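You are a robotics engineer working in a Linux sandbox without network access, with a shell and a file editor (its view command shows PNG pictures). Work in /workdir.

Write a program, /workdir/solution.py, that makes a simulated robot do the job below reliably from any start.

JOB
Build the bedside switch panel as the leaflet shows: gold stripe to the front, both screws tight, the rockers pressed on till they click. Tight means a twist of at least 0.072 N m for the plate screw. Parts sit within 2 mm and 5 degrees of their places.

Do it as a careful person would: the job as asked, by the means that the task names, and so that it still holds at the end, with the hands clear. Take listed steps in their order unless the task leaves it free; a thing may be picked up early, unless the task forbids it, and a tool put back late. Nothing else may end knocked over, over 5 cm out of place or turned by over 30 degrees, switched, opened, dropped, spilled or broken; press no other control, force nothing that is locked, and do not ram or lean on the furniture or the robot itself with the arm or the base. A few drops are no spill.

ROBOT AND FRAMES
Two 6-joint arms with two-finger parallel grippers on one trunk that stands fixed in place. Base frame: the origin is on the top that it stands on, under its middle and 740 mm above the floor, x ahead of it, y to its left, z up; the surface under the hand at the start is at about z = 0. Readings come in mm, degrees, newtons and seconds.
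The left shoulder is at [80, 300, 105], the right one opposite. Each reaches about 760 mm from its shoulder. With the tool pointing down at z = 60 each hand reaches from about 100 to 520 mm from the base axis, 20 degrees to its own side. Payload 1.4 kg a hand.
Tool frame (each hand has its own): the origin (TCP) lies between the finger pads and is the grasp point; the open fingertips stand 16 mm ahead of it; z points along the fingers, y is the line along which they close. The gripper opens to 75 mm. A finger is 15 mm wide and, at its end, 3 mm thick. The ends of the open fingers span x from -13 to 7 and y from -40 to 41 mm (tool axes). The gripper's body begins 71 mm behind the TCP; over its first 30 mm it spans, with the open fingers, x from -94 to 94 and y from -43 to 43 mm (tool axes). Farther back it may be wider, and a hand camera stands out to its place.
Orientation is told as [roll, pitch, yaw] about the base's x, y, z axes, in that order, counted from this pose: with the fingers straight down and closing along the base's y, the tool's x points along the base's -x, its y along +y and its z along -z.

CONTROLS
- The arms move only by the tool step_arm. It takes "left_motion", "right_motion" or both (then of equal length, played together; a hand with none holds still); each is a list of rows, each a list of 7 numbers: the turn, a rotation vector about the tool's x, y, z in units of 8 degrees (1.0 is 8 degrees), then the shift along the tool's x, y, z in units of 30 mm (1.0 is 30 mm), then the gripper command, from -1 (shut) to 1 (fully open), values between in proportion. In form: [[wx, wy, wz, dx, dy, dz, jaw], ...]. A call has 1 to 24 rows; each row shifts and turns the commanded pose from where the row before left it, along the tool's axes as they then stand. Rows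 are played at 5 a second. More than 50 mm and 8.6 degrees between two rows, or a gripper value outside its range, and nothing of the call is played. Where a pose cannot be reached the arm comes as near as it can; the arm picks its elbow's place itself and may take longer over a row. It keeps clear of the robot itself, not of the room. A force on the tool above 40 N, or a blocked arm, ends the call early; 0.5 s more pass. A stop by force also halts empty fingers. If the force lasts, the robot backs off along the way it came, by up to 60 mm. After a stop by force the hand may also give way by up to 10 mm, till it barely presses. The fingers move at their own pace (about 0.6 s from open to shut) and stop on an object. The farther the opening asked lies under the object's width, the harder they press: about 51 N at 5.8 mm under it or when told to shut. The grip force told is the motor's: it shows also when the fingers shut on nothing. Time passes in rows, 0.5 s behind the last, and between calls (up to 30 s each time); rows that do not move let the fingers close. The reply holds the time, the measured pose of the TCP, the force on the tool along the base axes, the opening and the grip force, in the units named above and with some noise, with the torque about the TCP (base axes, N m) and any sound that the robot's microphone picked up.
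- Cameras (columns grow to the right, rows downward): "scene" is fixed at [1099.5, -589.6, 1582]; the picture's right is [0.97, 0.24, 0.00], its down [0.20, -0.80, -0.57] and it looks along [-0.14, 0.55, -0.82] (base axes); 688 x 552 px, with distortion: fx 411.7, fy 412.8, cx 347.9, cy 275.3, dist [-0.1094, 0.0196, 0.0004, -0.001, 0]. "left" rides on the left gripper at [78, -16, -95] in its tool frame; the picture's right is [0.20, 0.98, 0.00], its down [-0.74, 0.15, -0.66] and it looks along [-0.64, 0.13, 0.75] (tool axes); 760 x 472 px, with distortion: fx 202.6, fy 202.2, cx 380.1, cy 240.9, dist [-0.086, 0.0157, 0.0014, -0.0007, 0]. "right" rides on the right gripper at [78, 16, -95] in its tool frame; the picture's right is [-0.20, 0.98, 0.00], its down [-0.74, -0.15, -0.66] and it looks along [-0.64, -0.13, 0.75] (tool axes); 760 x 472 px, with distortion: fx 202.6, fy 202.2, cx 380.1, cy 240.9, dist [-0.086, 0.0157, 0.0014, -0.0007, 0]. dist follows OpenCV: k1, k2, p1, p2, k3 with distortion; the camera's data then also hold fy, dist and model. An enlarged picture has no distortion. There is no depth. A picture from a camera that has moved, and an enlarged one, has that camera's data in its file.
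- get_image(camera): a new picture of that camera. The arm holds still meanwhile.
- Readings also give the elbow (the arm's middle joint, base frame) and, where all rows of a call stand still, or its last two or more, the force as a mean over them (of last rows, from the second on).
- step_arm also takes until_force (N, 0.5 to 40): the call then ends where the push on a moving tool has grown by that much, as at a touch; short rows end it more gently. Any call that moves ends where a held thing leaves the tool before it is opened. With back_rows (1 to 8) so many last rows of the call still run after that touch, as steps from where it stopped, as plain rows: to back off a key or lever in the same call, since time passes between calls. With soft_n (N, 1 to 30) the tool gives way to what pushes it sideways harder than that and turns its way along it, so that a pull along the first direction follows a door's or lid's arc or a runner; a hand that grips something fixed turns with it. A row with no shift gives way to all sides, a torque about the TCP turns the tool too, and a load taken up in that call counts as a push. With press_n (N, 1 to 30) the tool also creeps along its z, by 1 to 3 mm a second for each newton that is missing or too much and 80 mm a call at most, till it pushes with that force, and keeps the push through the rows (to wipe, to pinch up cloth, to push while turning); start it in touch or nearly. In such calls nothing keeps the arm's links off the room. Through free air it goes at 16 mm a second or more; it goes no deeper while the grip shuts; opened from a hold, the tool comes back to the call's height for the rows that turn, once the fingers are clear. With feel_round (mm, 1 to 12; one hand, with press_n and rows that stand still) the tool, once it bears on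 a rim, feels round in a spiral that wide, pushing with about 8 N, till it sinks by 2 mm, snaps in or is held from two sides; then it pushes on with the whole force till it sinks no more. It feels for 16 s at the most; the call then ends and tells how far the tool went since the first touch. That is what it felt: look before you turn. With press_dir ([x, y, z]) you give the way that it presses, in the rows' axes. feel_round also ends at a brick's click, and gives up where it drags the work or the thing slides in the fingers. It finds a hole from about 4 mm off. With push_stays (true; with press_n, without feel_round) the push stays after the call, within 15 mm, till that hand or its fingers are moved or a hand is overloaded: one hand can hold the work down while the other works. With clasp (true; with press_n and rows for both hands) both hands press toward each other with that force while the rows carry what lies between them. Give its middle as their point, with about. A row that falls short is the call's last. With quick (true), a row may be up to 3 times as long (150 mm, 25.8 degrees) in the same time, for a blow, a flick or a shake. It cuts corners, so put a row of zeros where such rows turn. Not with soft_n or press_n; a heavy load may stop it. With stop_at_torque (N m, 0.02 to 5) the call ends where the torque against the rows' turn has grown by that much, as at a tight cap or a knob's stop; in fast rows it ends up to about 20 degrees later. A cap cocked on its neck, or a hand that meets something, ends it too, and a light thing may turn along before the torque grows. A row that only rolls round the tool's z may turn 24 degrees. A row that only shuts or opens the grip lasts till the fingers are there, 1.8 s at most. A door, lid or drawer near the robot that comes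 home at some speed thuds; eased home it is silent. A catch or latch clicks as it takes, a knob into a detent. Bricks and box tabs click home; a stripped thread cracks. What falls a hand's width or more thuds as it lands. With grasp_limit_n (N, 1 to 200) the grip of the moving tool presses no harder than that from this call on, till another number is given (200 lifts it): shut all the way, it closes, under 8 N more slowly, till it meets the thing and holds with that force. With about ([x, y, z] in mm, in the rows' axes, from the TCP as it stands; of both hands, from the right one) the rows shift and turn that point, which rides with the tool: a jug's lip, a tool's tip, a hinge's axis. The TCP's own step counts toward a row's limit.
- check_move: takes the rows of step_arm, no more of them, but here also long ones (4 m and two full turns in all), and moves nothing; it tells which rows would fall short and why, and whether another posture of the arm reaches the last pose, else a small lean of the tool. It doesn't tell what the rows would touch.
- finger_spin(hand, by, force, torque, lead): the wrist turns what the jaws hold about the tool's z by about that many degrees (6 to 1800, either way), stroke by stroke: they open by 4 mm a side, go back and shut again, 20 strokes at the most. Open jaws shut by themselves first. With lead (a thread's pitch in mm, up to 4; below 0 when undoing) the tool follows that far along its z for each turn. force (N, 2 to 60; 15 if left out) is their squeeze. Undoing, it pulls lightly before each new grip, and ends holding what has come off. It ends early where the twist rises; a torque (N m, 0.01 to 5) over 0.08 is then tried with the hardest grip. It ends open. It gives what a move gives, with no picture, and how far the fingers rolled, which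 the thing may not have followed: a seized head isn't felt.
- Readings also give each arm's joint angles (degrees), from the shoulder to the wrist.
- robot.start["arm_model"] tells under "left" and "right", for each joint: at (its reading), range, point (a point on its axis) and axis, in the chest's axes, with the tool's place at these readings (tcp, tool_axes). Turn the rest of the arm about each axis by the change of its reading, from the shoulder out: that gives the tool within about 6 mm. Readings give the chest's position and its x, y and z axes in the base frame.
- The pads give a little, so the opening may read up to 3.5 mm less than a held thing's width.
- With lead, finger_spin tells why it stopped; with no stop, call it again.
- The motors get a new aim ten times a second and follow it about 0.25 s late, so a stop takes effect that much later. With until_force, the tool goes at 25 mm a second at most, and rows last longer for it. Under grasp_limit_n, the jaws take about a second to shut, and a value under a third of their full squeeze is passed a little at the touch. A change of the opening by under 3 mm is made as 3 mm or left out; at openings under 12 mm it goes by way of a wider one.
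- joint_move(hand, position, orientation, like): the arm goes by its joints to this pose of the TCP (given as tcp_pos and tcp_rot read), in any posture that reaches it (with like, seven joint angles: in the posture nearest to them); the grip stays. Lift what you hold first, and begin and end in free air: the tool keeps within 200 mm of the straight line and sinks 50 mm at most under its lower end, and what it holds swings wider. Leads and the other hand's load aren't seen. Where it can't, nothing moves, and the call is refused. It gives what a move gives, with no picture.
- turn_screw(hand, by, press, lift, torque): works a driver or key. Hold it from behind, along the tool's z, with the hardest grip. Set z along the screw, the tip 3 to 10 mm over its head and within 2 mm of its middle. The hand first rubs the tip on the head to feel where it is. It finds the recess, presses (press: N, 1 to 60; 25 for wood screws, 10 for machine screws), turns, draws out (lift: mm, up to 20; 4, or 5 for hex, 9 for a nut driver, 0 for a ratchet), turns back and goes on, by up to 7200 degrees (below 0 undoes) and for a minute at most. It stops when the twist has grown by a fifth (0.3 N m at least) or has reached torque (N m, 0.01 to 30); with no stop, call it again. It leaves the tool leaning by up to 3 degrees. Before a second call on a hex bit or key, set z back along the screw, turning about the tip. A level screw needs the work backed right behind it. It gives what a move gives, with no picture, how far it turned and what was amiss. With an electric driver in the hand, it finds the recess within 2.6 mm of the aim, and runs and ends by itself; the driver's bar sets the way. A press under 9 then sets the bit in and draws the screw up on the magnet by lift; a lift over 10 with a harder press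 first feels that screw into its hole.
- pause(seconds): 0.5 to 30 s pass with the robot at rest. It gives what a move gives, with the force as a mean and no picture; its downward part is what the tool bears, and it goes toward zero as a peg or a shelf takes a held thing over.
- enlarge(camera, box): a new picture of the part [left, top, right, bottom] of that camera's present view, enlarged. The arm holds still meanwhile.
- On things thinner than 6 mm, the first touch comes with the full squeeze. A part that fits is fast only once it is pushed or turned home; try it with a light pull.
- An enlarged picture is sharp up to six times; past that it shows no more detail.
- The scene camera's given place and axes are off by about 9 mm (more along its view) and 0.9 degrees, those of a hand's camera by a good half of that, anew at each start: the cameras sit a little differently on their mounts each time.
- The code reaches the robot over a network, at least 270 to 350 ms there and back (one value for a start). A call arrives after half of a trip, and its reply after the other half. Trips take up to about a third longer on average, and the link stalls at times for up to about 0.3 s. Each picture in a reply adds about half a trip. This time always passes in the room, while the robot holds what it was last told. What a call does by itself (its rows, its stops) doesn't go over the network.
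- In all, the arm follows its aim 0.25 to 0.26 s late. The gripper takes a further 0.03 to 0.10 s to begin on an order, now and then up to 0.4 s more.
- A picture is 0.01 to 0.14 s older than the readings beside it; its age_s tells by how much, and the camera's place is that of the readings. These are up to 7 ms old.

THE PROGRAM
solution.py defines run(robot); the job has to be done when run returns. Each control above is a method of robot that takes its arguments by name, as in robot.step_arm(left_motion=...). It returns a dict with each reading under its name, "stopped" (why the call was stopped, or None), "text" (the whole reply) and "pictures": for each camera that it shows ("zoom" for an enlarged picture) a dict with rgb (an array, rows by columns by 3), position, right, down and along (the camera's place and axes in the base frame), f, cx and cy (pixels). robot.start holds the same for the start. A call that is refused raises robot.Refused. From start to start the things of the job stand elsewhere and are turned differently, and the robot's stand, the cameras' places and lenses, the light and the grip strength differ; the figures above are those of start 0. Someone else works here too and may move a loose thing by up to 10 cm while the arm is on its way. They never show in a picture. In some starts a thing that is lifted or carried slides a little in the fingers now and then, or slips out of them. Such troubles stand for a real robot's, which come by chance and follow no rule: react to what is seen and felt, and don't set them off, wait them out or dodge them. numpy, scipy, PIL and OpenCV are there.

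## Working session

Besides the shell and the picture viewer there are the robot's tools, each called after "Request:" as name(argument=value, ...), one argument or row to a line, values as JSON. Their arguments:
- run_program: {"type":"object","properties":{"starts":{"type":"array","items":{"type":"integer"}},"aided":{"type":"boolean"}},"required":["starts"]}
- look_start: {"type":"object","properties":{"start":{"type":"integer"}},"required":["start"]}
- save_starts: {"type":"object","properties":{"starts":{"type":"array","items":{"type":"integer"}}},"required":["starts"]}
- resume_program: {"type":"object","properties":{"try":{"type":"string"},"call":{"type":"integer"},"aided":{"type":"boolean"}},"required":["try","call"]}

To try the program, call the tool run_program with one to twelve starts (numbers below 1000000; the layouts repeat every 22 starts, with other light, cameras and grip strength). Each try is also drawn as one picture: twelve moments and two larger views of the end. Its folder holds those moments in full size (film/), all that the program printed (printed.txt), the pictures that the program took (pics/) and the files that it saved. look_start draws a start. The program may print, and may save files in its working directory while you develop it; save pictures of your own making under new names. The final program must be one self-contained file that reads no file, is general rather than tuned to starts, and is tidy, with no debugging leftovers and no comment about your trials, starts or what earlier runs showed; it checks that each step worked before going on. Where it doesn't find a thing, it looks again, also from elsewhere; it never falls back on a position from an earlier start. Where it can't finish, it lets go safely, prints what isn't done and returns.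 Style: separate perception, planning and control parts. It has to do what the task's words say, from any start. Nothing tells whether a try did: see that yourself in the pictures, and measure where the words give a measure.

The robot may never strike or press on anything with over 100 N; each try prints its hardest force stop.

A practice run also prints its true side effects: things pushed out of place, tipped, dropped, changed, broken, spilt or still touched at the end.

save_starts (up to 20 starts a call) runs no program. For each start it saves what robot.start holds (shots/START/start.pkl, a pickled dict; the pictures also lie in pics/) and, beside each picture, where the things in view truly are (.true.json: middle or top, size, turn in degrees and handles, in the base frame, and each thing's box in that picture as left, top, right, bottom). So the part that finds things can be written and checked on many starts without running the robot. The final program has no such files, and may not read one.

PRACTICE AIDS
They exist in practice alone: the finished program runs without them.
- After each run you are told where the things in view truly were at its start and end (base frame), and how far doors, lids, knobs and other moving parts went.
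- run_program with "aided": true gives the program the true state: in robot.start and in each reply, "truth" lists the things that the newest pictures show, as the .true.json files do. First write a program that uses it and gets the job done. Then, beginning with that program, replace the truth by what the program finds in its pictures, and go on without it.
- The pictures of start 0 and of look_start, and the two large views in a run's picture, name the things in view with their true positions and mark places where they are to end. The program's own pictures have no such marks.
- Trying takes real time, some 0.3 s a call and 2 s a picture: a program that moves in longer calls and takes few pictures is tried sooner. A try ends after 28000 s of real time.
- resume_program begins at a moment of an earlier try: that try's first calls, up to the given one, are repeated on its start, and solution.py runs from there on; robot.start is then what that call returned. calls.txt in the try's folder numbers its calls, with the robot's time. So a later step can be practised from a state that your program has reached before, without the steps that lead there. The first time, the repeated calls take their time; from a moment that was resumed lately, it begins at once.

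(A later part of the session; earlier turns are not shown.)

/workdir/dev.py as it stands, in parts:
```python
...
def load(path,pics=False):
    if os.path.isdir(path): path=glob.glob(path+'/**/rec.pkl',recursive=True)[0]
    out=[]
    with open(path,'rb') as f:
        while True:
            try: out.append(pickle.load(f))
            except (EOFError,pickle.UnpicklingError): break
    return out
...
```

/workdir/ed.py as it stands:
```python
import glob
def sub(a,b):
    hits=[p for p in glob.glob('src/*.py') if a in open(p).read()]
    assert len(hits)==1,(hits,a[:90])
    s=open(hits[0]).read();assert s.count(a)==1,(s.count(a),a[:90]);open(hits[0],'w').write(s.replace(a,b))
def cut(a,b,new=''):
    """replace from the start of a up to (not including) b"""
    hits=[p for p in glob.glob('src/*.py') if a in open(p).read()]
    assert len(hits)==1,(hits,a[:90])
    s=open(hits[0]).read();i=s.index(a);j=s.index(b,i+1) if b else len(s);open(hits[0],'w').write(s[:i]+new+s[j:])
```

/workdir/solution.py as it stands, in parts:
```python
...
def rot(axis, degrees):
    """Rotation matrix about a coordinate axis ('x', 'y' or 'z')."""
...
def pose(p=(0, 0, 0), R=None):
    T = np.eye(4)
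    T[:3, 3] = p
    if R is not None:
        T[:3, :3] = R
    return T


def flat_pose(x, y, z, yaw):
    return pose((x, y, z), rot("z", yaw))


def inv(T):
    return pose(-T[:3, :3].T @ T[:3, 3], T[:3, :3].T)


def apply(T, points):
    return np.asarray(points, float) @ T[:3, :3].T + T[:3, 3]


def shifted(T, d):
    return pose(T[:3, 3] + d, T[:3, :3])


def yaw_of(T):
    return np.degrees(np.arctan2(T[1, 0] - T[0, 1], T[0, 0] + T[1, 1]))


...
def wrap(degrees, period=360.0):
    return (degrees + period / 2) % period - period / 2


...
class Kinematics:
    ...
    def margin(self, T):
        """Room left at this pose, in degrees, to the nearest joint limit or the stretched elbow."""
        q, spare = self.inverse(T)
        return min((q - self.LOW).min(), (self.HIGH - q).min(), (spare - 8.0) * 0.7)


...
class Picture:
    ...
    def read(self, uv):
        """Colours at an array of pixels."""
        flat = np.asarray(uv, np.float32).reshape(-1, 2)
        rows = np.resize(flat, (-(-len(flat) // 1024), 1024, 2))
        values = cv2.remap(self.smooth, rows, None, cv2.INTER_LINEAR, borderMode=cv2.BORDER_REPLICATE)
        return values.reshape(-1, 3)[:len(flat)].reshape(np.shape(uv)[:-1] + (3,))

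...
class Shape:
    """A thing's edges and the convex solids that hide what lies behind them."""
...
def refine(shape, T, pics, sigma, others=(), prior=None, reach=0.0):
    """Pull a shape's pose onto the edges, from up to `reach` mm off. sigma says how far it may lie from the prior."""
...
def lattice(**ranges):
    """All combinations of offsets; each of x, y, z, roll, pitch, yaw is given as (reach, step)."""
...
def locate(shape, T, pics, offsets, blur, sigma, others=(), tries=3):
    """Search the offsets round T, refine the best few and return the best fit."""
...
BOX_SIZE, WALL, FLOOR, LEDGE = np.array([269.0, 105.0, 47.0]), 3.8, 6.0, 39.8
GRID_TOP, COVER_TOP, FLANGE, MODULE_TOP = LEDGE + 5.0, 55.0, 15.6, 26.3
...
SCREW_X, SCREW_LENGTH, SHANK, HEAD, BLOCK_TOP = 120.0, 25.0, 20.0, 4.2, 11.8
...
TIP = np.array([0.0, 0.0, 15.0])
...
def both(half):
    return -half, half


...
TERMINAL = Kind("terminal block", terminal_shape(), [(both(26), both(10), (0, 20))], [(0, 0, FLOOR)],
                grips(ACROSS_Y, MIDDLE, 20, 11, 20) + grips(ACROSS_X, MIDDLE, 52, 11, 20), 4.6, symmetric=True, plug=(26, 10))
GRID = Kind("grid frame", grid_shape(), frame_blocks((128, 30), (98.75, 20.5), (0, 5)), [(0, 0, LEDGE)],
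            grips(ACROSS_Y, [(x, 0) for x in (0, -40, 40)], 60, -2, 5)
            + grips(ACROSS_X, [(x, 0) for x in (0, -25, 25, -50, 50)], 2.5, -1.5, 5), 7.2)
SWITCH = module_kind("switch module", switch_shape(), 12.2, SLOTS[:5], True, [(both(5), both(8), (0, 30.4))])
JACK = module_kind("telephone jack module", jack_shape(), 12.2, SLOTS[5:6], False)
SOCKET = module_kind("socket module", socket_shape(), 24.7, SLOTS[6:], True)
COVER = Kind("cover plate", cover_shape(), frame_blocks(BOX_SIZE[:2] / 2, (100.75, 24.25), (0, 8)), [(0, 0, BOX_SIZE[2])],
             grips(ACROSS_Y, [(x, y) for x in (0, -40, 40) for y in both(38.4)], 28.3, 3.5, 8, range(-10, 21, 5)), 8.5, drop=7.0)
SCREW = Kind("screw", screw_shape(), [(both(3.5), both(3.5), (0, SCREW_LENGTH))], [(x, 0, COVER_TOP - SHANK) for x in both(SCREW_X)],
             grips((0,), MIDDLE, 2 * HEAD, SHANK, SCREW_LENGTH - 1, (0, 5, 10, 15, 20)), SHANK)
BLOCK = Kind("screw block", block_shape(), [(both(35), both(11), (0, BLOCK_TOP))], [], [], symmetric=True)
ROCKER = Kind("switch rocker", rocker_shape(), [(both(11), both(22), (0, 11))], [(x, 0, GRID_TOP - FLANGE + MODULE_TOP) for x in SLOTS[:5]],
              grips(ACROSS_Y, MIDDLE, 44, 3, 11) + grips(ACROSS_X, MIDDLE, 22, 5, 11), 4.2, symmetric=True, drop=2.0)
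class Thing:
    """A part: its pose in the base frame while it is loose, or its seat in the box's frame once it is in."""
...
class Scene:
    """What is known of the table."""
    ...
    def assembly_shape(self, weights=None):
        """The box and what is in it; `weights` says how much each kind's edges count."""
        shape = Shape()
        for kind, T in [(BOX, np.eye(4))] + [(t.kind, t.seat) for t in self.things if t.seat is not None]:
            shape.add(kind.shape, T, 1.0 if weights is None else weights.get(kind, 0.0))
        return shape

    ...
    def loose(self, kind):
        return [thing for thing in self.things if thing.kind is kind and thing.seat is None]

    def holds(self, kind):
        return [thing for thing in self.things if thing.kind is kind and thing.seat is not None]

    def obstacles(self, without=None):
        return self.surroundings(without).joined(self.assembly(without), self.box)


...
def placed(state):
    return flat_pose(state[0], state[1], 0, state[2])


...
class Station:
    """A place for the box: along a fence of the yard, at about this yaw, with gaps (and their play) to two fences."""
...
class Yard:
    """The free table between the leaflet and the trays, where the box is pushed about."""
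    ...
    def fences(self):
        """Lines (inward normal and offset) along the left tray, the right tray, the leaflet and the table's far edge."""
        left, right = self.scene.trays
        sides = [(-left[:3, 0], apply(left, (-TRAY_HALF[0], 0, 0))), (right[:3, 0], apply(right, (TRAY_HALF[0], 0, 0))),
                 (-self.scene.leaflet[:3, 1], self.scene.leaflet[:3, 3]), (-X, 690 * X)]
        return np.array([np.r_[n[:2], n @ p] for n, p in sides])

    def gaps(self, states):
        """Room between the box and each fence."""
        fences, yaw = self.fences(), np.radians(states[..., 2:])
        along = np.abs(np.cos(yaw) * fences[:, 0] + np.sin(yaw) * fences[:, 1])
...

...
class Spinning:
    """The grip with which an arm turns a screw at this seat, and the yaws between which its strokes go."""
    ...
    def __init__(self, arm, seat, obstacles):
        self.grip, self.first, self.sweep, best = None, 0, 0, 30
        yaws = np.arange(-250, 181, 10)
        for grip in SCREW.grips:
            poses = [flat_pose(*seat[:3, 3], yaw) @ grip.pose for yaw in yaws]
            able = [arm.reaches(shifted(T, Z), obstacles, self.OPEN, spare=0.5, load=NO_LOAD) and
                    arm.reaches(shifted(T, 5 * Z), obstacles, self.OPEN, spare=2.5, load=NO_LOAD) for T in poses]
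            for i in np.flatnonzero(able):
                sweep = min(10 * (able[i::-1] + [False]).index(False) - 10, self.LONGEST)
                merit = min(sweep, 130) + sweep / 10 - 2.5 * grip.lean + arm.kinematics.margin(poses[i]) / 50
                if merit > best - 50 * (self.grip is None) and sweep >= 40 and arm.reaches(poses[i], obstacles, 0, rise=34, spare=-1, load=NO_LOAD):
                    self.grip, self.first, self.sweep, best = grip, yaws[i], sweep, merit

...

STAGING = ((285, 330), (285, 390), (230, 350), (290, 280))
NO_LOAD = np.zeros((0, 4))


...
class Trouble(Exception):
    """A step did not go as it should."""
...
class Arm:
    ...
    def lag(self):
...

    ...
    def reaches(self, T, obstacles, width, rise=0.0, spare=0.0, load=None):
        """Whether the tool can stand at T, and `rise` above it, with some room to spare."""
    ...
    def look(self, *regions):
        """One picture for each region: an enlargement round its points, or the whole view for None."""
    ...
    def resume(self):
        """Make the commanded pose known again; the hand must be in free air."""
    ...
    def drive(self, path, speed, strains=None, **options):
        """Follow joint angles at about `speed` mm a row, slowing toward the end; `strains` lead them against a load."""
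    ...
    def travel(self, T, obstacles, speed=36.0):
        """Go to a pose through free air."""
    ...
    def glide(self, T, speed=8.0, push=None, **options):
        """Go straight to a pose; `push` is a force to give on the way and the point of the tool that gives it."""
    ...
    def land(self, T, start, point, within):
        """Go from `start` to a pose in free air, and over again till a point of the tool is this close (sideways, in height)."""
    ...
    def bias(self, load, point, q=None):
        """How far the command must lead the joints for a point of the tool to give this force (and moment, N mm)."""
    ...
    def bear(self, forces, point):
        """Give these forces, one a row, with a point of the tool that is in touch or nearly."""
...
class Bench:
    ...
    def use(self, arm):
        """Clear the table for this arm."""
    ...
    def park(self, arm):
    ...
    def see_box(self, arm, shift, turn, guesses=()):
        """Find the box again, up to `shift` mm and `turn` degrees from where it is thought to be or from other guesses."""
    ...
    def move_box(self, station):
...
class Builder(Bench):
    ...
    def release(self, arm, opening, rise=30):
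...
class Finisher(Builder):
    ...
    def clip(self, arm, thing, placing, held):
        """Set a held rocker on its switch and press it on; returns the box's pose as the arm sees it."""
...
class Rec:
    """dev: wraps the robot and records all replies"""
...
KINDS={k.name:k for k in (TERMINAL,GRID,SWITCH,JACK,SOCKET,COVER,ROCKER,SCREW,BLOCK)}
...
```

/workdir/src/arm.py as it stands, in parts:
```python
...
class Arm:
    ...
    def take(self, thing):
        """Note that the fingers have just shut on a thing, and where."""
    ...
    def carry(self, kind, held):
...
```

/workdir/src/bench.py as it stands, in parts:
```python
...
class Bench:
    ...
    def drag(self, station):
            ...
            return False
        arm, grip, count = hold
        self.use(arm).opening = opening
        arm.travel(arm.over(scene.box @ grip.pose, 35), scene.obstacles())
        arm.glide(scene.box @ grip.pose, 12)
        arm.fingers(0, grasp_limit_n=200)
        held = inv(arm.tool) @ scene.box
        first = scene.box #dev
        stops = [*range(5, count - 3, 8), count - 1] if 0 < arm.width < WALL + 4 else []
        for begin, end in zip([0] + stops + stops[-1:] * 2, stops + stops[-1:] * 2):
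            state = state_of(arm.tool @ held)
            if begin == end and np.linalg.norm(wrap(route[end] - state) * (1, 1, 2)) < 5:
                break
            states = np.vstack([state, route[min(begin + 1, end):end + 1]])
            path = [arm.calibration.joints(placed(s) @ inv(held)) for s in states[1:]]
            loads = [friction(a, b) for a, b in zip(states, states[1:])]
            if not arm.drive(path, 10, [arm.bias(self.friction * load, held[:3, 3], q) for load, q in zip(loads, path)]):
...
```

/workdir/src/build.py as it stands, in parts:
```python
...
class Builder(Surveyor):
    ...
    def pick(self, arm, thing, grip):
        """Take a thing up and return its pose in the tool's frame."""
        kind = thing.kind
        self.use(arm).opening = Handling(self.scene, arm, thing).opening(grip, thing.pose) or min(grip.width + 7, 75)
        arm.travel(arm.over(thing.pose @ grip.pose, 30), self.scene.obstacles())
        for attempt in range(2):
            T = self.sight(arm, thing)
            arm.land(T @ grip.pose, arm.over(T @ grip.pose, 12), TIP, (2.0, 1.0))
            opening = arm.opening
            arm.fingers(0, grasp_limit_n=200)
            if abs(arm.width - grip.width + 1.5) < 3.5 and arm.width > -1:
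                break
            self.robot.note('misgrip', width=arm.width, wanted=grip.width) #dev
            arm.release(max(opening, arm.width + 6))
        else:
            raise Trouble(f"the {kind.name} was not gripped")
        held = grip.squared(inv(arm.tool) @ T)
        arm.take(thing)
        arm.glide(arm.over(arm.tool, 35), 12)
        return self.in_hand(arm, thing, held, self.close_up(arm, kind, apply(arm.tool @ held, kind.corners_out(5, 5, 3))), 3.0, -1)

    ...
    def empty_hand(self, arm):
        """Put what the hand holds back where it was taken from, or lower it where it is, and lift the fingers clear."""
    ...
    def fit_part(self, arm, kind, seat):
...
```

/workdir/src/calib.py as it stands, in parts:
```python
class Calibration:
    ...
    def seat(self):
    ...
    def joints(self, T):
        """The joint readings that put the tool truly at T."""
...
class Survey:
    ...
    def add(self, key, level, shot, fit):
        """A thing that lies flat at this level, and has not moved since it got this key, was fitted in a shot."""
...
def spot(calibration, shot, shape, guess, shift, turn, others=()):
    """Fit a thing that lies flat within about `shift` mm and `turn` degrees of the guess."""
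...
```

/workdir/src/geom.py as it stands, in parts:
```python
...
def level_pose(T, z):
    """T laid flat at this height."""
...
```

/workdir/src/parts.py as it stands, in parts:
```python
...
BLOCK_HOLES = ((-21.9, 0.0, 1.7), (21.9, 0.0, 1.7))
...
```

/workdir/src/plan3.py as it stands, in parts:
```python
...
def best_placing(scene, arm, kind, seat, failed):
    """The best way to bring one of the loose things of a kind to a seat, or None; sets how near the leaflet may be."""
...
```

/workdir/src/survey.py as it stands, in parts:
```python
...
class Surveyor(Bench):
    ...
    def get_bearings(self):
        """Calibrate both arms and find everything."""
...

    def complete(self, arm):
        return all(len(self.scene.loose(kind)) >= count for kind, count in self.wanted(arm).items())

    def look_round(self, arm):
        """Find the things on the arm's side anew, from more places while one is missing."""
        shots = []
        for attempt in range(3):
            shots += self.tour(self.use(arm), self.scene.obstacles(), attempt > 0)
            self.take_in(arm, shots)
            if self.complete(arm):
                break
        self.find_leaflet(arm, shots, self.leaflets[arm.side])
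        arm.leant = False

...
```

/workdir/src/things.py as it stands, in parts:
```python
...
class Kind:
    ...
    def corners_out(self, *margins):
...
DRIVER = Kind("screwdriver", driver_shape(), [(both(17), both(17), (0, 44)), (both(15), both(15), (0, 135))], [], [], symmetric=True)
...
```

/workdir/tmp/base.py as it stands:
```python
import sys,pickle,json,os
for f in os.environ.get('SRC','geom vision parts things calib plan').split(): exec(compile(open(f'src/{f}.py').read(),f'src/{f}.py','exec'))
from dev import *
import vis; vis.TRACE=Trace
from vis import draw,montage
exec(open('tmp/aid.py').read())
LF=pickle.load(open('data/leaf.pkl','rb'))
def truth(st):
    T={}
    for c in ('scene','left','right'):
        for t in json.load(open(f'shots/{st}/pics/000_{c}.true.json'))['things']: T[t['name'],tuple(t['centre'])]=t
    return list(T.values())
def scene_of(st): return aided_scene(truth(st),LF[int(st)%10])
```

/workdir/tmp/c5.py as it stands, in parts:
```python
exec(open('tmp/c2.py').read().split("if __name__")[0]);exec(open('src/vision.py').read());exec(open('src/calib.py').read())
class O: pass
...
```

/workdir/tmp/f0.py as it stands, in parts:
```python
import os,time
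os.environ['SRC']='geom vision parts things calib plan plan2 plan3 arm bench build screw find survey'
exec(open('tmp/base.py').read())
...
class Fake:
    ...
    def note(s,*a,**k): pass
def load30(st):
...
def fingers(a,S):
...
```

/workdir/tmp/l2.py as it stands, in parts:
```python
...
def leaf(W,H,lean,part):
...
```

```bash
cd /workdir && python3 - <<'E'
from ed import *
sub(' < 3.5 and arm.width > -1:',' < 3.5:')
sub('if 0 < arm.width < WALL + 4 else','if abs(arm.width - WALL) < 2.5 else')
s=open('src/calib.py').read()
s+='''

def spot_held_screw(shot, tool, held):
    """Fit a screw whose head is between the fingers; it is taken to have swung only where that is plain."""
    firm = locate(SCREW.shape, tool @ held, shot.pictures, lattice(x=(2, 0.5), y=(2, 0.5)), 0.5, [2, 2, 0.03, 0.05, 0.05, 0.05])
    head = pose(apply(held, (SHANK + 2) * Z))
    swung = [refine(SCREW.shape, tool @ head @ pose(R=rot("y", angle)) @ inv(head) @ held, shot.pictures, [0.5, 0.5, 0.1, 0.5, 0.5, 0.05])
             for angle in range(-24, 25, 3) if angle]
    return max([firm] + swung, key=lambda fit: fit.support + 0.1 * (fit is firm))
'''
open('src/calib.py','w').write(s)
E
cat > src/screw.py <<'E'


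# ======================================================================================
# Control: the screws
# ======================================================================================


class Finisher(Builder):
    """Runs the screws in with the fingers."""

    THREAD, PITCH, TWIST = SHANK - (COVER_TOP - LEDGE), 0.8, 0.09

    def __init__(self, robot):
        super().__init__(robot)
        self.turned = 0.0

    def sight_screw(self, arm, block, hole):
        """Where the tip of the screw in this hole of the block is, as the arm's camera sees it from here."""
        shape = Shape().add(BLOCK.shape)
        for at in self.scene.racked:
            shape.add(SCREW.shape, pose(at))
        for shift in (5, 12):
            shot = arm.look(apply(block.pose, np.vstack([BLOCK.corners_out(shift, shift + 2, 0), BLOCK.corners + 17 * Z])))
            fit = spot(arm.calibration, shot, shape, block.pose, shift, shift)
            self.robot.note('sight', kind=BLOCK.name, guess=block.pose, fit=fit.pose, support=fit.support, amount=fit.amount, camera=shot.camera, tool=arm.tool, width=arm.width) #dev
            if fit.support > 0.37 + shift / 150:
                break
        else:
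            raise Trouble("the screws' block is not where it was")
        block.pose = level_pose(fit.pose, block.pose[2, 3])
        own = refine(SCREW.shape, pose(apply(fit.pose, hole)), shot.pictures, [0.5, 0.5] + [0.05] * 4, [(BLOCK.shape, fit.pose)], reach=1)
        self.robot.note('sight', kind=SCREW.name, guess=pose(apply(fit.pose, hole)), fit=own.pose, support=own.support, amount=own.amount, camera=shot.camera, tool=arm.tool, width=arm.width) #dev
        return own.pose[:3, 3]

    def screw_in_hand(self, arm, held, shot):
        tool = shot.camera @ inv(arm.calibration.lens)
        fit = spot_held_screw(shot, tool, held)
        self.robot.note('held', kind=SCREW.name, guess=tool @ held, fit=fit.pose, support=fit.support, amount=fit.amount, camera=shot.camera, tool=tool, width=arm.width) #dev
        if not arm.holding:
            raise Trouble("the screw is not in the hand")
        return inv(tool) @ fit.pose if fit.support > 0.3 else held

    def take_screw(self, arm, grip):
        """Draw a screw out of its block and return its pose in the tool's frame."""
        scene, deeper, opening = self.scene, shifted(grip.pose, -2.5 * Z), 22
        if not scene.loose(BLOCK) or not scene.racked:
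            raise Trouble("no screw is found")
        block, hole = scene.loose(BLOCK)[0], scene.racked[0]
        tip, obstacles = apply(block.pose, hole), scene.obstacles(hole)

        def room(yaw):
            poses = [flat_pose(*(tip + h * Z), yaw) @ deeper for h in (6, 30)]
            return min(min(arm.kinematics.margin(T) - 4, arm.room(arm.calibration.joints(T), obstacles, opening), 9) for T in poses)

        yaw = max(range(-180, 180, 10), key=lambda yaw: room(yaw) - abs(yaw) / 100)
        self.robot.note('screwpick', yaw=yaw, room=room(yaw)) #dev
        self.use(arm).opening = opening
        arm.travel(shifted(flat_pose(*tip, yaw) @ deeper, 28 * Z), scene.obstacles())
        T = flat_pose(*self.sight_screw(arm, block, hole), yaw)
        arm.land(T @ deeper, shifted(T @ deeper, 12 * Z), TIP, (1.2, 1.0))
        if not self.grip_head(arm):
            scene.racked = scene.racked[::-1] if len(scene.racked) > 1 else [other for other in BLOCK_HOLES if other is not hole]
            raise Trouble("the screw was not gripped")
        held = inv(arm.tool) @ T
        held[1, 3] = 0
        arm.take(hole)
        arm.carry(SCREW, held)
        arm.glide(shifted(arm.tool, 30 * Z), 8)
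        return self.screw_in_hand(arm, held, arm.look(apply(arm.tool @ held, SCREW.corners_out(8, 8, 4))))

    @staticmethod
    def grip_head(arm):
        arm.fingers(0, grasp_limit_n=200)
        return abs(arm.width - 2 * HEAD + 0.8) < 2.0

    def see_hole(self, arm, seat, hole, shift, held=None):
        """A picture of the cover round a screw's seat, and that seat's pose in it; `hole` is the pose expected."""
        near = apply(hole, [(-np.sign(seat[0, 3]) * x, y, SHANK) for x in (-18, 32) for y in both(44)])
        others = [] if held is None else [(SCREW.shape, arm.tool @ held)]
        shape = Shape().add(self.scene.assembly_shape(only=COVER), inv(seat))
        for reach in (shift, 12):
            shot = arm.look(np.vstack([near] + [apply(T, SCREW.corners) for _, T in others]))
            fit = spot(arm.calibration, shot, shape, hole, reach, reach / 4 + 0.5, others)
            self.robot.note('seat', kind=SCREW.name, guess=hole, fit=fit.pose, support=fit.support, amount=fit.amount, camera=shot.camera, tool=arm.tool, width=arm.width, held=held, seat=seat, inside=[(COVER.name, COVER.seats[0])]) #dev
            if fit.support > 0.45:
                return shot, fit.pose
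        raise Trouble("the cover is not where it was")

    def start_screw(self, arm, seat, spin, held):
        """Lower a held screw through the cover and the grid onto its thread; returns the seat's pose as the arm sees it."""
        def over(height):
            return flat_pose(*(hole[:3, 3] + height * Z), spin.first) @ inv(held)

        def height():
            return (arm.tool @ held)[2, 3] - hole[2, 3]

        for attempt in range(3):
            hole = self.scene.box @ seat
            arm.travel(arm.over(over(SHANK), 16), self.scene.obstacles(arm.taken[0]))
            try:
                hole = self.see_hole(arm, seat, hole, 5, held)[1]
                break
            except Trouble:
                self.see_box(arm, 15, 6)
        for attempt in range(20):
            arm.land(over(SHANK + 3), over(SHANK + 11), held[:3, 3], (0.9, 1.2))
            shot, hole = self.see_hole(arm, seat, hole, 1.5, held)
            held = self.screw_in_hand(arm, held, shot)
            log = [(arm.tool @ held)[:3, 3] - hole[:3, 3]] #dev
            arm.glide(over(SHANK - 4), 3)
            log.append((arm.tool @ held)[:3, 3] - hole[:3, 3]) #dev
            if height() > SHANK - 2.2:
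                # The tip rests on the cover, which shows how far along the line of sight it truly is.
                shot, hole = self.see_hole(arm, seat, hole, 1.5, held)
                ray = (arm.tool @ held)[:3, 3] - shot.camera[:3, 3]
                slide = 0.7 * np.clip(SHANK - height(), -2, 2) * ray / ray[2]
                held = self.screw_in_hand(arm, inv(arm.tool) @ shifted(arm.tool @ held, slide), shot)
                log += [slide, (arm.tool @ held)[:3, 3] - hole[:3, 3]] #dev
                self.robot.note('insert', kind=SCREW.name, log=np.array(log), short=-1) #dev
                continue
            for force in (0, 1.0, 1.8):
                if force:
                    arm.bear([(force * np.cos(a), force * np.sin(a), -2.5) for a in np.radians(range(0, 721, 45))] + [-2 * Z], held[:3, 3])
                arm.glide(over(self.THREAD - 3), 3)
                log.append((arm.tool @ held)[:3, 3] - hole[:3, 3]) #dev
                if height() < self.THREAD + 2.2:
                    self.robot.note('insert', kind=SCREW.name, log=np.array(log), short=0) #dev
                    return hole
            self.robot.note('insert', kind=SCREW.name, log=np.array(log), short=-2) #dev
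        raise Trouble("the screw does not find its hole")

    def screw_height(self, arm, seat, hole):
        """How far a screw's head stands above the cover, and its seat's pose as the arm sees it."""
        shot, hole = self.see_hole(arm, seat, hole, 1.5)
        fit = locate(SCREW.shape, pose(hole[:3, 3] + 4 * Z), shot.pictures, lattice(x=(0.5, 0.5), y=(0.5, 0.5), z=(6, 0.5)), 0.5,
                     [0.4, 0.4, 5, 0.05, 0.05, 0.05], [(COVER.shape, hole @ inv(seat) @ COVER.seats[0])])
        self.robot.note('check', kind=SCREW.name, guess=pose(hole[:3, 3]), fit=fit.pose, support=fit.support, amount=fit.amount, camera=shot.camera, tool=arm.tool, width=arm.width) #dev
        return fit.pose[2, 3] - hole[2, 3], hole

    @staticmethod
    def sweep(arm, spin, point, angles, push=0.0, **options):
        path = [arm.calibration.joints(spin.tool(point, turned)) for turned in np.linspace(*angles, 15)[1:]]
        return arm.drive(path, 38, [arm.bias(-push * Z, TIP, q) for q in path] if push else None, **options)

    def stroke(self, arm, spin, point):
        """Grip a screw's head, turn it, open and go back; returns the angle made and whether the twist ended it."""
        if arm.opening:
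            miss = arm.miss(spin.tool(point), TIP)[:3]
            if np.hypot(*miss[:2]) > 2 or abs(miss[2]) > 1.2:
                arm.land(spin.tool(point), spin.tool(point + 7 * Z), TIP, (1.5, 1.0))
            if not self.grip_head(arm):
                self.robot.note('misgrip', width=arm.width) #dev
                arm.release(spin.OPEN, 12)
                return 0.0, False
        done = self.sweep(arm, spin, point, (0, spin.sweep), 2.5, stop_at_torque=self.TWIST)
        twisted = "torque" in (arm.stopped or "")
        angle = wrap(spin.first - yaw_of(arm.tool @ inv(spin.grip.pose)) - 90) + 90
        r = self.robot._last #dev
        self.robot.note('stroke', turned=angle, tip=(arm.tool @ inv(spin.grip.pose))[:3, 3] - point, lag=arm.lag[5], torque=r['left_torque'][2] * 100, grip=r['left_grasp_force'], width=arm.width, twisted=twisted) #dev
        arm.fingers(spin.OPEN)
        if not done:
            arm.glide(shifted(arm.tool, 12 * Z))
            arm.resume()
        self.sweep(arm, spin, point + (0.5 if done else 12) * Z, (angle, 0))
        self.turned += spin.sweep
        return angle, twisted

    def tighten(self, arm, seat, hole, spin):
        """Turn a screw till it is down and the twist has ended two strokes, the last of them at once."""
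        height, stops = max(self.THREAD - self.PITCH * self.turned / 360, 0), []
        for count in range(int(14 * 360 / spin.sweep)):
            angle, twisted = self.stroke(arm, spin, hole[:3, 3] + max(height - 2.5, 0.3) * Z)
            height -= self.PITCH * angle / 360
            if count % 3 == 0 or angle < spin.sweep - 15 or twisted:
                seen, hole = self.screw_height(arm, seat, hole)
                if twisted and angle < 40 and any(stops[-3:]) and seen < 3 and self.turned > 5 * 360:
                    return
                height = np.clip(seen - 2, height, 10)
            stops.append(twisted)
        raise Trouble("the screw does not come tight")

    def fit_screw(self, arm, seat):
        scene = self.scene
        spin = best_spinning(scene, arm, seat)
        if spin is None:
            raise Trouble("the screw's hole is out of reach")
        self.robot.note('spin', lean=spin.grip.lean, first=spin.first, sweep=spin.sweep, give=scene.give) #dev
        if any(screw.seat is seat for screw in scene.holds(SCREW)):
            self.use(arm).opening = spin.OPEN
            arm.travel(arm.over(spin.tool((scene.box @ seat)[:3, 3]), 25), scene.obstacles())
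            hole = self.see_hole(arm, seat, scene.box @ seat, 5)[1]
        else:
            hole, screw = self.start_screw(arm, seat, spin, self.take_screw(arm, spin.grip)), Thing(SCREW, None)
            scene.racked.remove(arm.taken[0])
            scene.things.append(screw)
            screw.seat, arm.taken, arm.load, self.turned = seat, None, NO_LOAD, 0.0
        self.tighten(arm, seat, hole, spin)
        arm.release(spin.OPEN, 20)
E
cat > src/job.py <<'E'


# ======================================================================================
# The job
# ======================================================================================

# Stations for the box: its yaw, and its gap (with the play allowed) to two of the yard's fences.
BESIDE_RIGHT = 0, {1: (7, 6), 2: (14, 10)}
BESIDE_LEFT = 0, {0: (12, 9), 2: (20, 14)}
CROSSWISE = 90, {2: (26, 12), 1: (30, 15)}

# The leaflet's steps: the kind of part, which of its seats, the arm and the station.
STEPS = [(TERMINAL, 0, "right", BESIDE_RIGHT), (GRID, 0, "right", BESIDE_RIGHT),
         *((SWITCH, slot, "left", BESIDE_LEFT) for slot in range(5)),
         (JACK, 0, "left", BESIDE_LEFT), (SOCKET, 0, "left", BESIDE_LEFT), (COVER, 0, "right", CROSSWISE),
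         (SCREW, 1, "left", CROSSWISE), (SCREW, 0, "left", BESIDE_LEFT),
         *((ROCKER, slot, "left", BESIDE_LEFT) for slot in range(4, -1, -1))]


class Job(Finisher):
    """Takes the steps in their order, and looks at the table afresh where one fails."""

    ATTEMPTS = 6

    def __init__(self, robot):
        super().__init__(robot)
        self.todo, self.station = list(STEPS), None

    def attempt(self, kind, seat, arm, station, again):
        for side in self.arms:
            if side.leant or side is arm and (again or not self.complete(arm, [kind])):
                self.look_round(side)
        if again or station is not self.station:
            self.see_box(arm if again else self.active, 10, 4)
        self.move_box(station, 2.2 if station is self.station and not again else max(1 - 0.15 * again, 0.6))
        self.station = station
        if self.active is not arm:
            self.see_box(self.use(arm), 10, 4)
        if kind is SCREW:
            self.fit_screw(arm, seat)
        else:
            self.fit_part(arm, kind, seat)

    def take_step(self, kind, index, side, station):
        for again in range(self.ATTEMPTS):
            try:
                self.attempt(kind, kind.seats[index], getattr(self, side), station, again)
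                print(f"{kind.name[:2]}{self.robot.n}", end=" ") #dev
                return
            except (Trouble, self.robot.Refused) as trouble:
                print(self.robot.n, end=" ") #dev
                print(f"{kind.name}: {trouble}")
                self.empty_hand(self.active)
        raise Trouble(f"the {kind.name} could not be fitted")

    def work(self):
        self.get_bearings()
        while self.todo:
            self.take_step(*self.todo[0])
            self.todo.pop(0)

    def stand_back(self):
        if self.active is not None:
            self.empty_hand(self.active)
            self.park(self.active)


def run(robot):
    robot = Rec(robot) #dev
    job = Job(robot)
    for part in (job.work, job.stand_back):
        try:
            part()
        except (Trouble, robot.Refused) as trouble:
            print(f"Stopped: {trouble}.")
    left = [f"{kind.name} {index + 1}" if len(kind.seats) > 1 else kind.name for kind, index, _, _ in job.todo]
    print(f"Not done: {', '.join(left)}." if left else "The panel is built.")
E
python3 - <<'E'
from ed import *
cut('    def complete(self, arm):','    def look_round','''    def complete(self, arm, kinds):
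        """Whether all the loose things of these kinds have been found."""
        wanted = self.wanted(arm)
        return all(len(self.scene.loose(kind)) >= wanted[kind] for kind in kinds if kind in wanted)

''')
sub('if self.complete(arm):','if self.complete(arm, self.STOCK[arm.side]):')
sub('''

STAGING = ''','''

def best_spinning(scene, arm, seat):
    """The best way to turn the screw at a seat, or None; sets how near the leaflet may be."""
    best = -np.inf, None, 0
    for scene.give in Scene.GIVES[:5]:
        spin = Spinning(arm, scene.box @ seat, scene.obstacles().without_screws)
        if spin.grip and spin.merit - 8 * scene.give > best[0]:
            best = spin.merit - 8 * scene.give, spin, scene.give
    _, spin, scene.give = best
    return spin


STAGING = ''')
sub('''        spin = Spinning(arm, scene.box @ seat, scene.obstacles().without_screws)
''','''        spin = Spinning(arm, scene.box @ seat, scene.obstacles(started))
''')
sub('''    best = -np.inf, None, 0
    for scene.give in Scene.GIVES[:5]:''','''    best, started = (-np.inf, None, 0), scene.seated_at(seat)
    for scene.give in Scene.GIVES[:5]:''')
sub('''        if any(screw.seat is seat for screw in scene.holds(SCREW)):''','''        if scene.seated_at(seat):''')
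sub('''    def obstacles(self, without=None):''','''    def seated_at(self, seat):
        return next((thing for thing in self.things if thing.seat is seat), None)

    def obstacles(self, without=None):''')
sub('''        self.grip, self.first, self.sweep, best = None, 0, 0, 30
''','''        self.grip, self.first, self.sweep, self.merit = None, 0, 0, -20
''')
sub('''                if merit > best - 50 * (self.grip is None) and sweep >= 40 and arm.reaches(poses[i], obstacles, 0, rise=34, spare=-1, load=NO_LOAD):
                    self.grip, self.first, self.sweep, best = grip, yaws[i], sweep, merit''','''                if merit > self.merit and sweep >= 40 and arm.reaches(poses[i], obstacles, 0, rise=34, spare=-1, load=NO_LOAD):
                    self.grip, self.first, self.sweep, self.merit = grip, yaws[i], sweep, merit''')
E
cat > mkx.sh <<'E'
#!/bin/bash
# dev build (with logging): ./mkx.sh [extra files]
for f in geom vision parts things calib find plan plan2 plan3 arm bench survey build screw job devlog; do cat src/$f.py; done > solution.py; [ $# -gt 0 ] && cat "$@" >> solution.py
python3 -m pyflakes solution.py 2>/dev/null | head; python3 -c "import solution"
E
./mkx.sh; python3 -m pyflakes --version; sed -i "s/'geom vision parts things calib plan plan2 plan3 arm bench build screw find survey'/'geom vision parts things calib find plan plan2 plan3 arm bench survey build screw job'/" tmp/f0.py; grep -n "robot.note\|log" src/*.py | grep -v "#dev" | grep -v devlog | cut -c1-120
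```

```text
src/find.py:7:# For each kind: a hue (red and blue against green, as logarithms) and the x's, y's and z at which it show
src/find.py:18:    return np.linalg.norm(np.clip(np.log(colours[..., ::2] / colours[..., 1:2]), -0.55, 0.55) - hue, axis
python3.13: No module named pyflakes
```

```bash
cd /workdir && cat > lint.py <<'E'
import ast,builtins,symtable,sys,re,collections
src=open(sys.argv[1] if len(sys.argv)>1 else 'solution.py').read();top=symtable.symtable(src,'s','exec')
G={s.get_name() for s in top.get_symbols() if s.is_assigned() or s.is_imported() or s.is_namespace()}|set(dir(builtins))
def walk(t):
    for s in t.get_symbols():
        if s.is_global() and s.is_referenced() and s.get_name() not in G: print('undefined',s.get_name(),'in',t.get_name())
        if t.get_type()=='function' and s.is_local() and s.is_assigned() and not s.is_referenced() and not s.get_name().startswith('_') and not any(s.get_name() in c.get_identifiers() for c in t.get_children()) and '-v' in sys.argv: print('unused local',s.get_name(),t.get_name())
    for c in t.get_children(): walk(c)
walk(top)
tree=ast.parse(src);defs={n.name for n in ast.walk(tree) if isinstance(n,(ast.FunctionDef,ast.ClassDef))}
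attrs={n.attr for n in ast.walk(tree) if isinstance(n,ast.Attribute) and isinstance(n.ctx,ast.Store)}|defs|{n.id for n in ast.walk(tree) if isinstance(n,ast.Name) and isinstance(n.ctx,ast.Store) and n.id.isupper()}
for n in ast.walk(tree):
    if isinstance(n,ast.Attribute) and isinstance(n.value,ast.Name) and n.value.id in('self','arm','scene','kind','thing','job','placing','spin','grip') and n.attr not in attrs: print('no attr',n.value.id,n.attr,n.lineno)
words=collections.Counter(re.findall(r'\w+',src))
print('used once:',[w for w in sorted(attrs|G-set(dir(builtins))) if words[w]==1])
E
sed -i 's/python3 -m pyflakes solution.py 2>\/dev\/null | head/python3 lint.py/' mkx.sh; ./mkx.sh
cat > tmp/g9.py <<'E'
exec(open('tmp/f0.py').read())
OUT=pickle.load(open('data/cal30.pkl','rb'));KINDS['screwdriver']=DRIVER
def job_of(st):
    R,S,T=load30(st);b=Job(R);cal,box,trays,leaf,things=OUT[st];sc=b.scene
    for a,(v,c) in zip(b.arms,cal): a.calibration.values,a.calibration.covariance=v,c
    sc.box,sc.trays,b.leaflets,sc.things=box,trays,leaf,[Thing(KINDS[n],T) for n,T in things];sc.leaflet=leaf['right']
    b.yard=Yard(sc,b.arms);return b
def dry(st,rng,steps=STEPS):
    b=job_of(st);sc=b.scene;line=f'{st}:';at=None;t0=time.time()
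    for kind,i,side,place in steps:
        arm=getattr(b,side);sc.leaflet=b.leaflets[side];seat=kind.seats[i]
        if place is not at:
            s=Station(b.yard,*place);at=place
            while True:
                state=s.state+rng.uniform(-1,1,3)*(14,14,3)
                if s.miss(state)<1 and b.yard.gaps(state).min()>0: break
            sc.box=placed(state);line+=f' [{",".join(f"{g:.0f}" for g in b.yard.gaps(state)[s.fences])}]'
        if kind is SCREW:
            p=best_spinning(sc,arm,seat);line+=f' sc:{p.grip.lean}/{p.sweep}g{sc.give}' if p else ' sc:NONE'
            t=Thing(SCREW,None);t.seat=seat;sc.things.append(t);sc.racked.pop(0);continue
        p=best_placing(sc,arm,kind,seat,[])
        if p is None: line+=f' {kind.name[:2]}:NONE';sc.loose(kind)[0].seat=seat;continue
        line+=f" {kind.name[:2] if i==(4 if kind is ROCKER else 0) else ''}{p.grip.lean}{'x' if p.grip.turn%180 else 'y'}{f's{p.short:.0f}' if p.short else ''}{f'R{p.first.lean}' if p.first else ''}{f'g{sc.give}' if sc.give>-5 else ''}"
        p.thing.seat=p.seat
    print(line,f'{time.time()-t0:.0f}s',flush=True)
if __name__=='__main__':
    for st in map(int,sys.argv[1:]): dry(st,np.random.default_rng(st))
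E
(./py tmp/g9.py 11 12 15 16 2>&1 | tail -12 > tmp/o1.txt &  ./py tmp/g9.py 17 18 19 21 2>&1 | tail -12 > tmp/o2.txt; wait); cat tmp/o1.txt tmp/o2.txt
```

```text
used once: ['__getattr__', '_os', 'checkpoint', 'heapq', 'least_squares', 'on_level', 'persistent_id', 'persistent_load', 'restore', 'tilt_of']
11: [5,4] te20x gr0y [16,7] sw30xg3 -20xs6R20 35yR15 40yR30g-2 -25xs6R0g3 te-25xs6R0g3 so-25xs6R0g3 [29,26] co10ys6 sc:20/80g0 [13,23] sc:10/170g6 sw-25xR0g3 40yg-2 35y 30y 20yg-2 22s
12: [2,24] te30x gr35y [3,30] sw20x 20xs6 20xs6 15yg-2 0xs6R40 te25xs6 so30yg-2 [26,29] co20ys6g6 sc:5/170g-5 [6,28] sc:5/170g-5 sw0xR0 10yg0 20y 15y 10y 17s
15: [3,20] te25x gr25y [11,30] sw15x 15xs6 20xs6 0xs6R40 -15xs6 te-5xs6R0 so25yg0 [24,43] co20ys6g6 sc:5/170g-5 [6,30] sc:10/170g-5 sw0x 10yg0 20y 15y 10y 16s
16: [4,12] te20x gr15y [18,28] sw20x 20xs6 0xs6R15 30y 0xs6g-2 te-5xs6 so-25xs6R0 [35,32] co-10ys6g-2 sc:20/110g-2 [12,15] sc:5/120g-5 sw0x 25y 20y 15y 10y 15s
17: [7,13] te:NONE gr:NONE [17,7] sw20x 0yR15 0yR15 5yR15 10y te15y so25y [24,32] co20ys6 sc:0/170g-5 [11,13] sc:0/170g-5 sw10y 5y 0y 0y 0y 14s
18: [10,10] te25x gr0x [9,24] sw15y 20y 20xs6 0xs6R30 20yg-2 te0xs6 so30yg-2 [31,40] co20ys6g3 sc:10/170g-5 [3,7] sc:0/170g-2 sw0x 10yg-2 15y 10y 5y 14s
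19: [5,21] te:NONE gr30yg0 [6,19] sw20x 0yR20 0yR20 5yR-10 -15xs6 te15y so20y [29,28] co:NONE sc:0/170g-5 [4,9] sc:0/170g-5 sw0x 5y 0y 0y 0y 16s
21: [6,21] te20x gr10y [16,17] sw20x 20xs6 -5xs6R15 30y -5xs6R25 te-5xs6 so-10xs6 [28,22] co-5ys6 sc:20/100g0 [15,33] sc:10/170g-5 sw0xg-2 30y 25y 20y 15y 15s
```

```bash
cd /workdir && ls && wc -l src/*.py && cat mkx.sh && cat tmp/g9.py
```

```text
data
dev.py
ed.py
lint.py
mk.sh
mkx.sh
montage.py
pics
py
runs
shots
show.py
solution.py
src
start0
tmp
vis.py
   244 src/arm.py
   153 src/bench.py
   236 src/build.py
   172 src/calib.py
    37 src/devlog.py
   115 src/find.py
   180 src/geom.py
    77 src/job.py
   148 src/parts.py
   109 src/plan.py
   220 src/plan2.py
   114 src/plan3.py
   198 src/screw.py
   159 src/survey.py
   180 src/things.py
   351 src/vision.py
  2693 total
#!/bin/bash
# dev build (with logging): ./mkx.sh [extra files]
for f in geom vision parts things calib find plan plan2 plan3 arm bench survey build screw job devlog; do cat src/$f.py; done > solution.py; [ $# -gt 0 ] && cat "$@" >> solution.py
python3 lint.py; python3 -c "import solution"
exec(open('tmp/f0.py').read())
OUT=pickle.load(open('data/cal30.pkl','rb'));KINDS['screwdriver']=DRIVER
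def job_of(st):
    R,S,T=load30(st);b=Job(R);cal,box,trays,leaf,things=OUT[st];sc=b.scene
    for a,(v,c) in zip(b.arms,cal): a.calibration.values,a.calibration.covariance=v,c
    sc.box,sc.trays,b.leaflets,sc.things=box,trays,leaf,[Thing(KINDS[n],T) for n,T in things];sc.leaflet=leaf['right']
    b.yard=Yard(sc,b.arms);return b
def dry(st,rng,steps=STEPS):
    b=job_of(st);sc=b.scene;line=f'{st}:';at=None;t0=time.time()
    for kind,i,side,place in steps:
        arm=getattr(b,side);sc.leaflet=b.leaflets[side];seat=kind.seats[i]
        if place is not at:
            s=Station(b.yard,*place);at=place
            while True:
                state=s.state+rng.uniform(-1,1,3)*(14,14,3)
                if s.miss(state)<1 and b.yard.gaps(state).min()>0: break
            sc.box=placed(state);line+=f' [{",".join(f"{g:.0f}" for g in b.yard.gaps(state)[s.fences])}]'
        if kind is SCREW:
            p=best_spinning(sc,arm,seat);line+=f' sc:{p.grip.lean}/{p.sweep}g{sc.give}' if p else ' sc:NONE'
            t=Thing(SCREW,None);t.seat=seat;sc.things.append(t);sc.racked.pop(0);continue
        p=best_placing(sc,arm,kind,seat,[])
        if p is None: line+=f' {kind.name[:2]}:NONE';sc.loose(kind)[0].seat=seat;continue
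        line+=f" {kind.name[:2] if i==(4 if kind is ROCKER else 0) else ''}{p.grip.lean}{'x' if p.grip.turn%180 else 'y'}{f's{p.short:.0f}' if p.short else ''}{f'R{p.first.lean}' if p.first else ''}{f'g{sc.give}' if sc.give>-5 else ''}"
        p.thing.seat=p.seat
    print(line,f'{time.time()-t0:.0f}s',flush=True)
if __name__=='__main__':
    for st in map(int,sys.argv[1:]): dry(st,np.random.default_rng(st))
```

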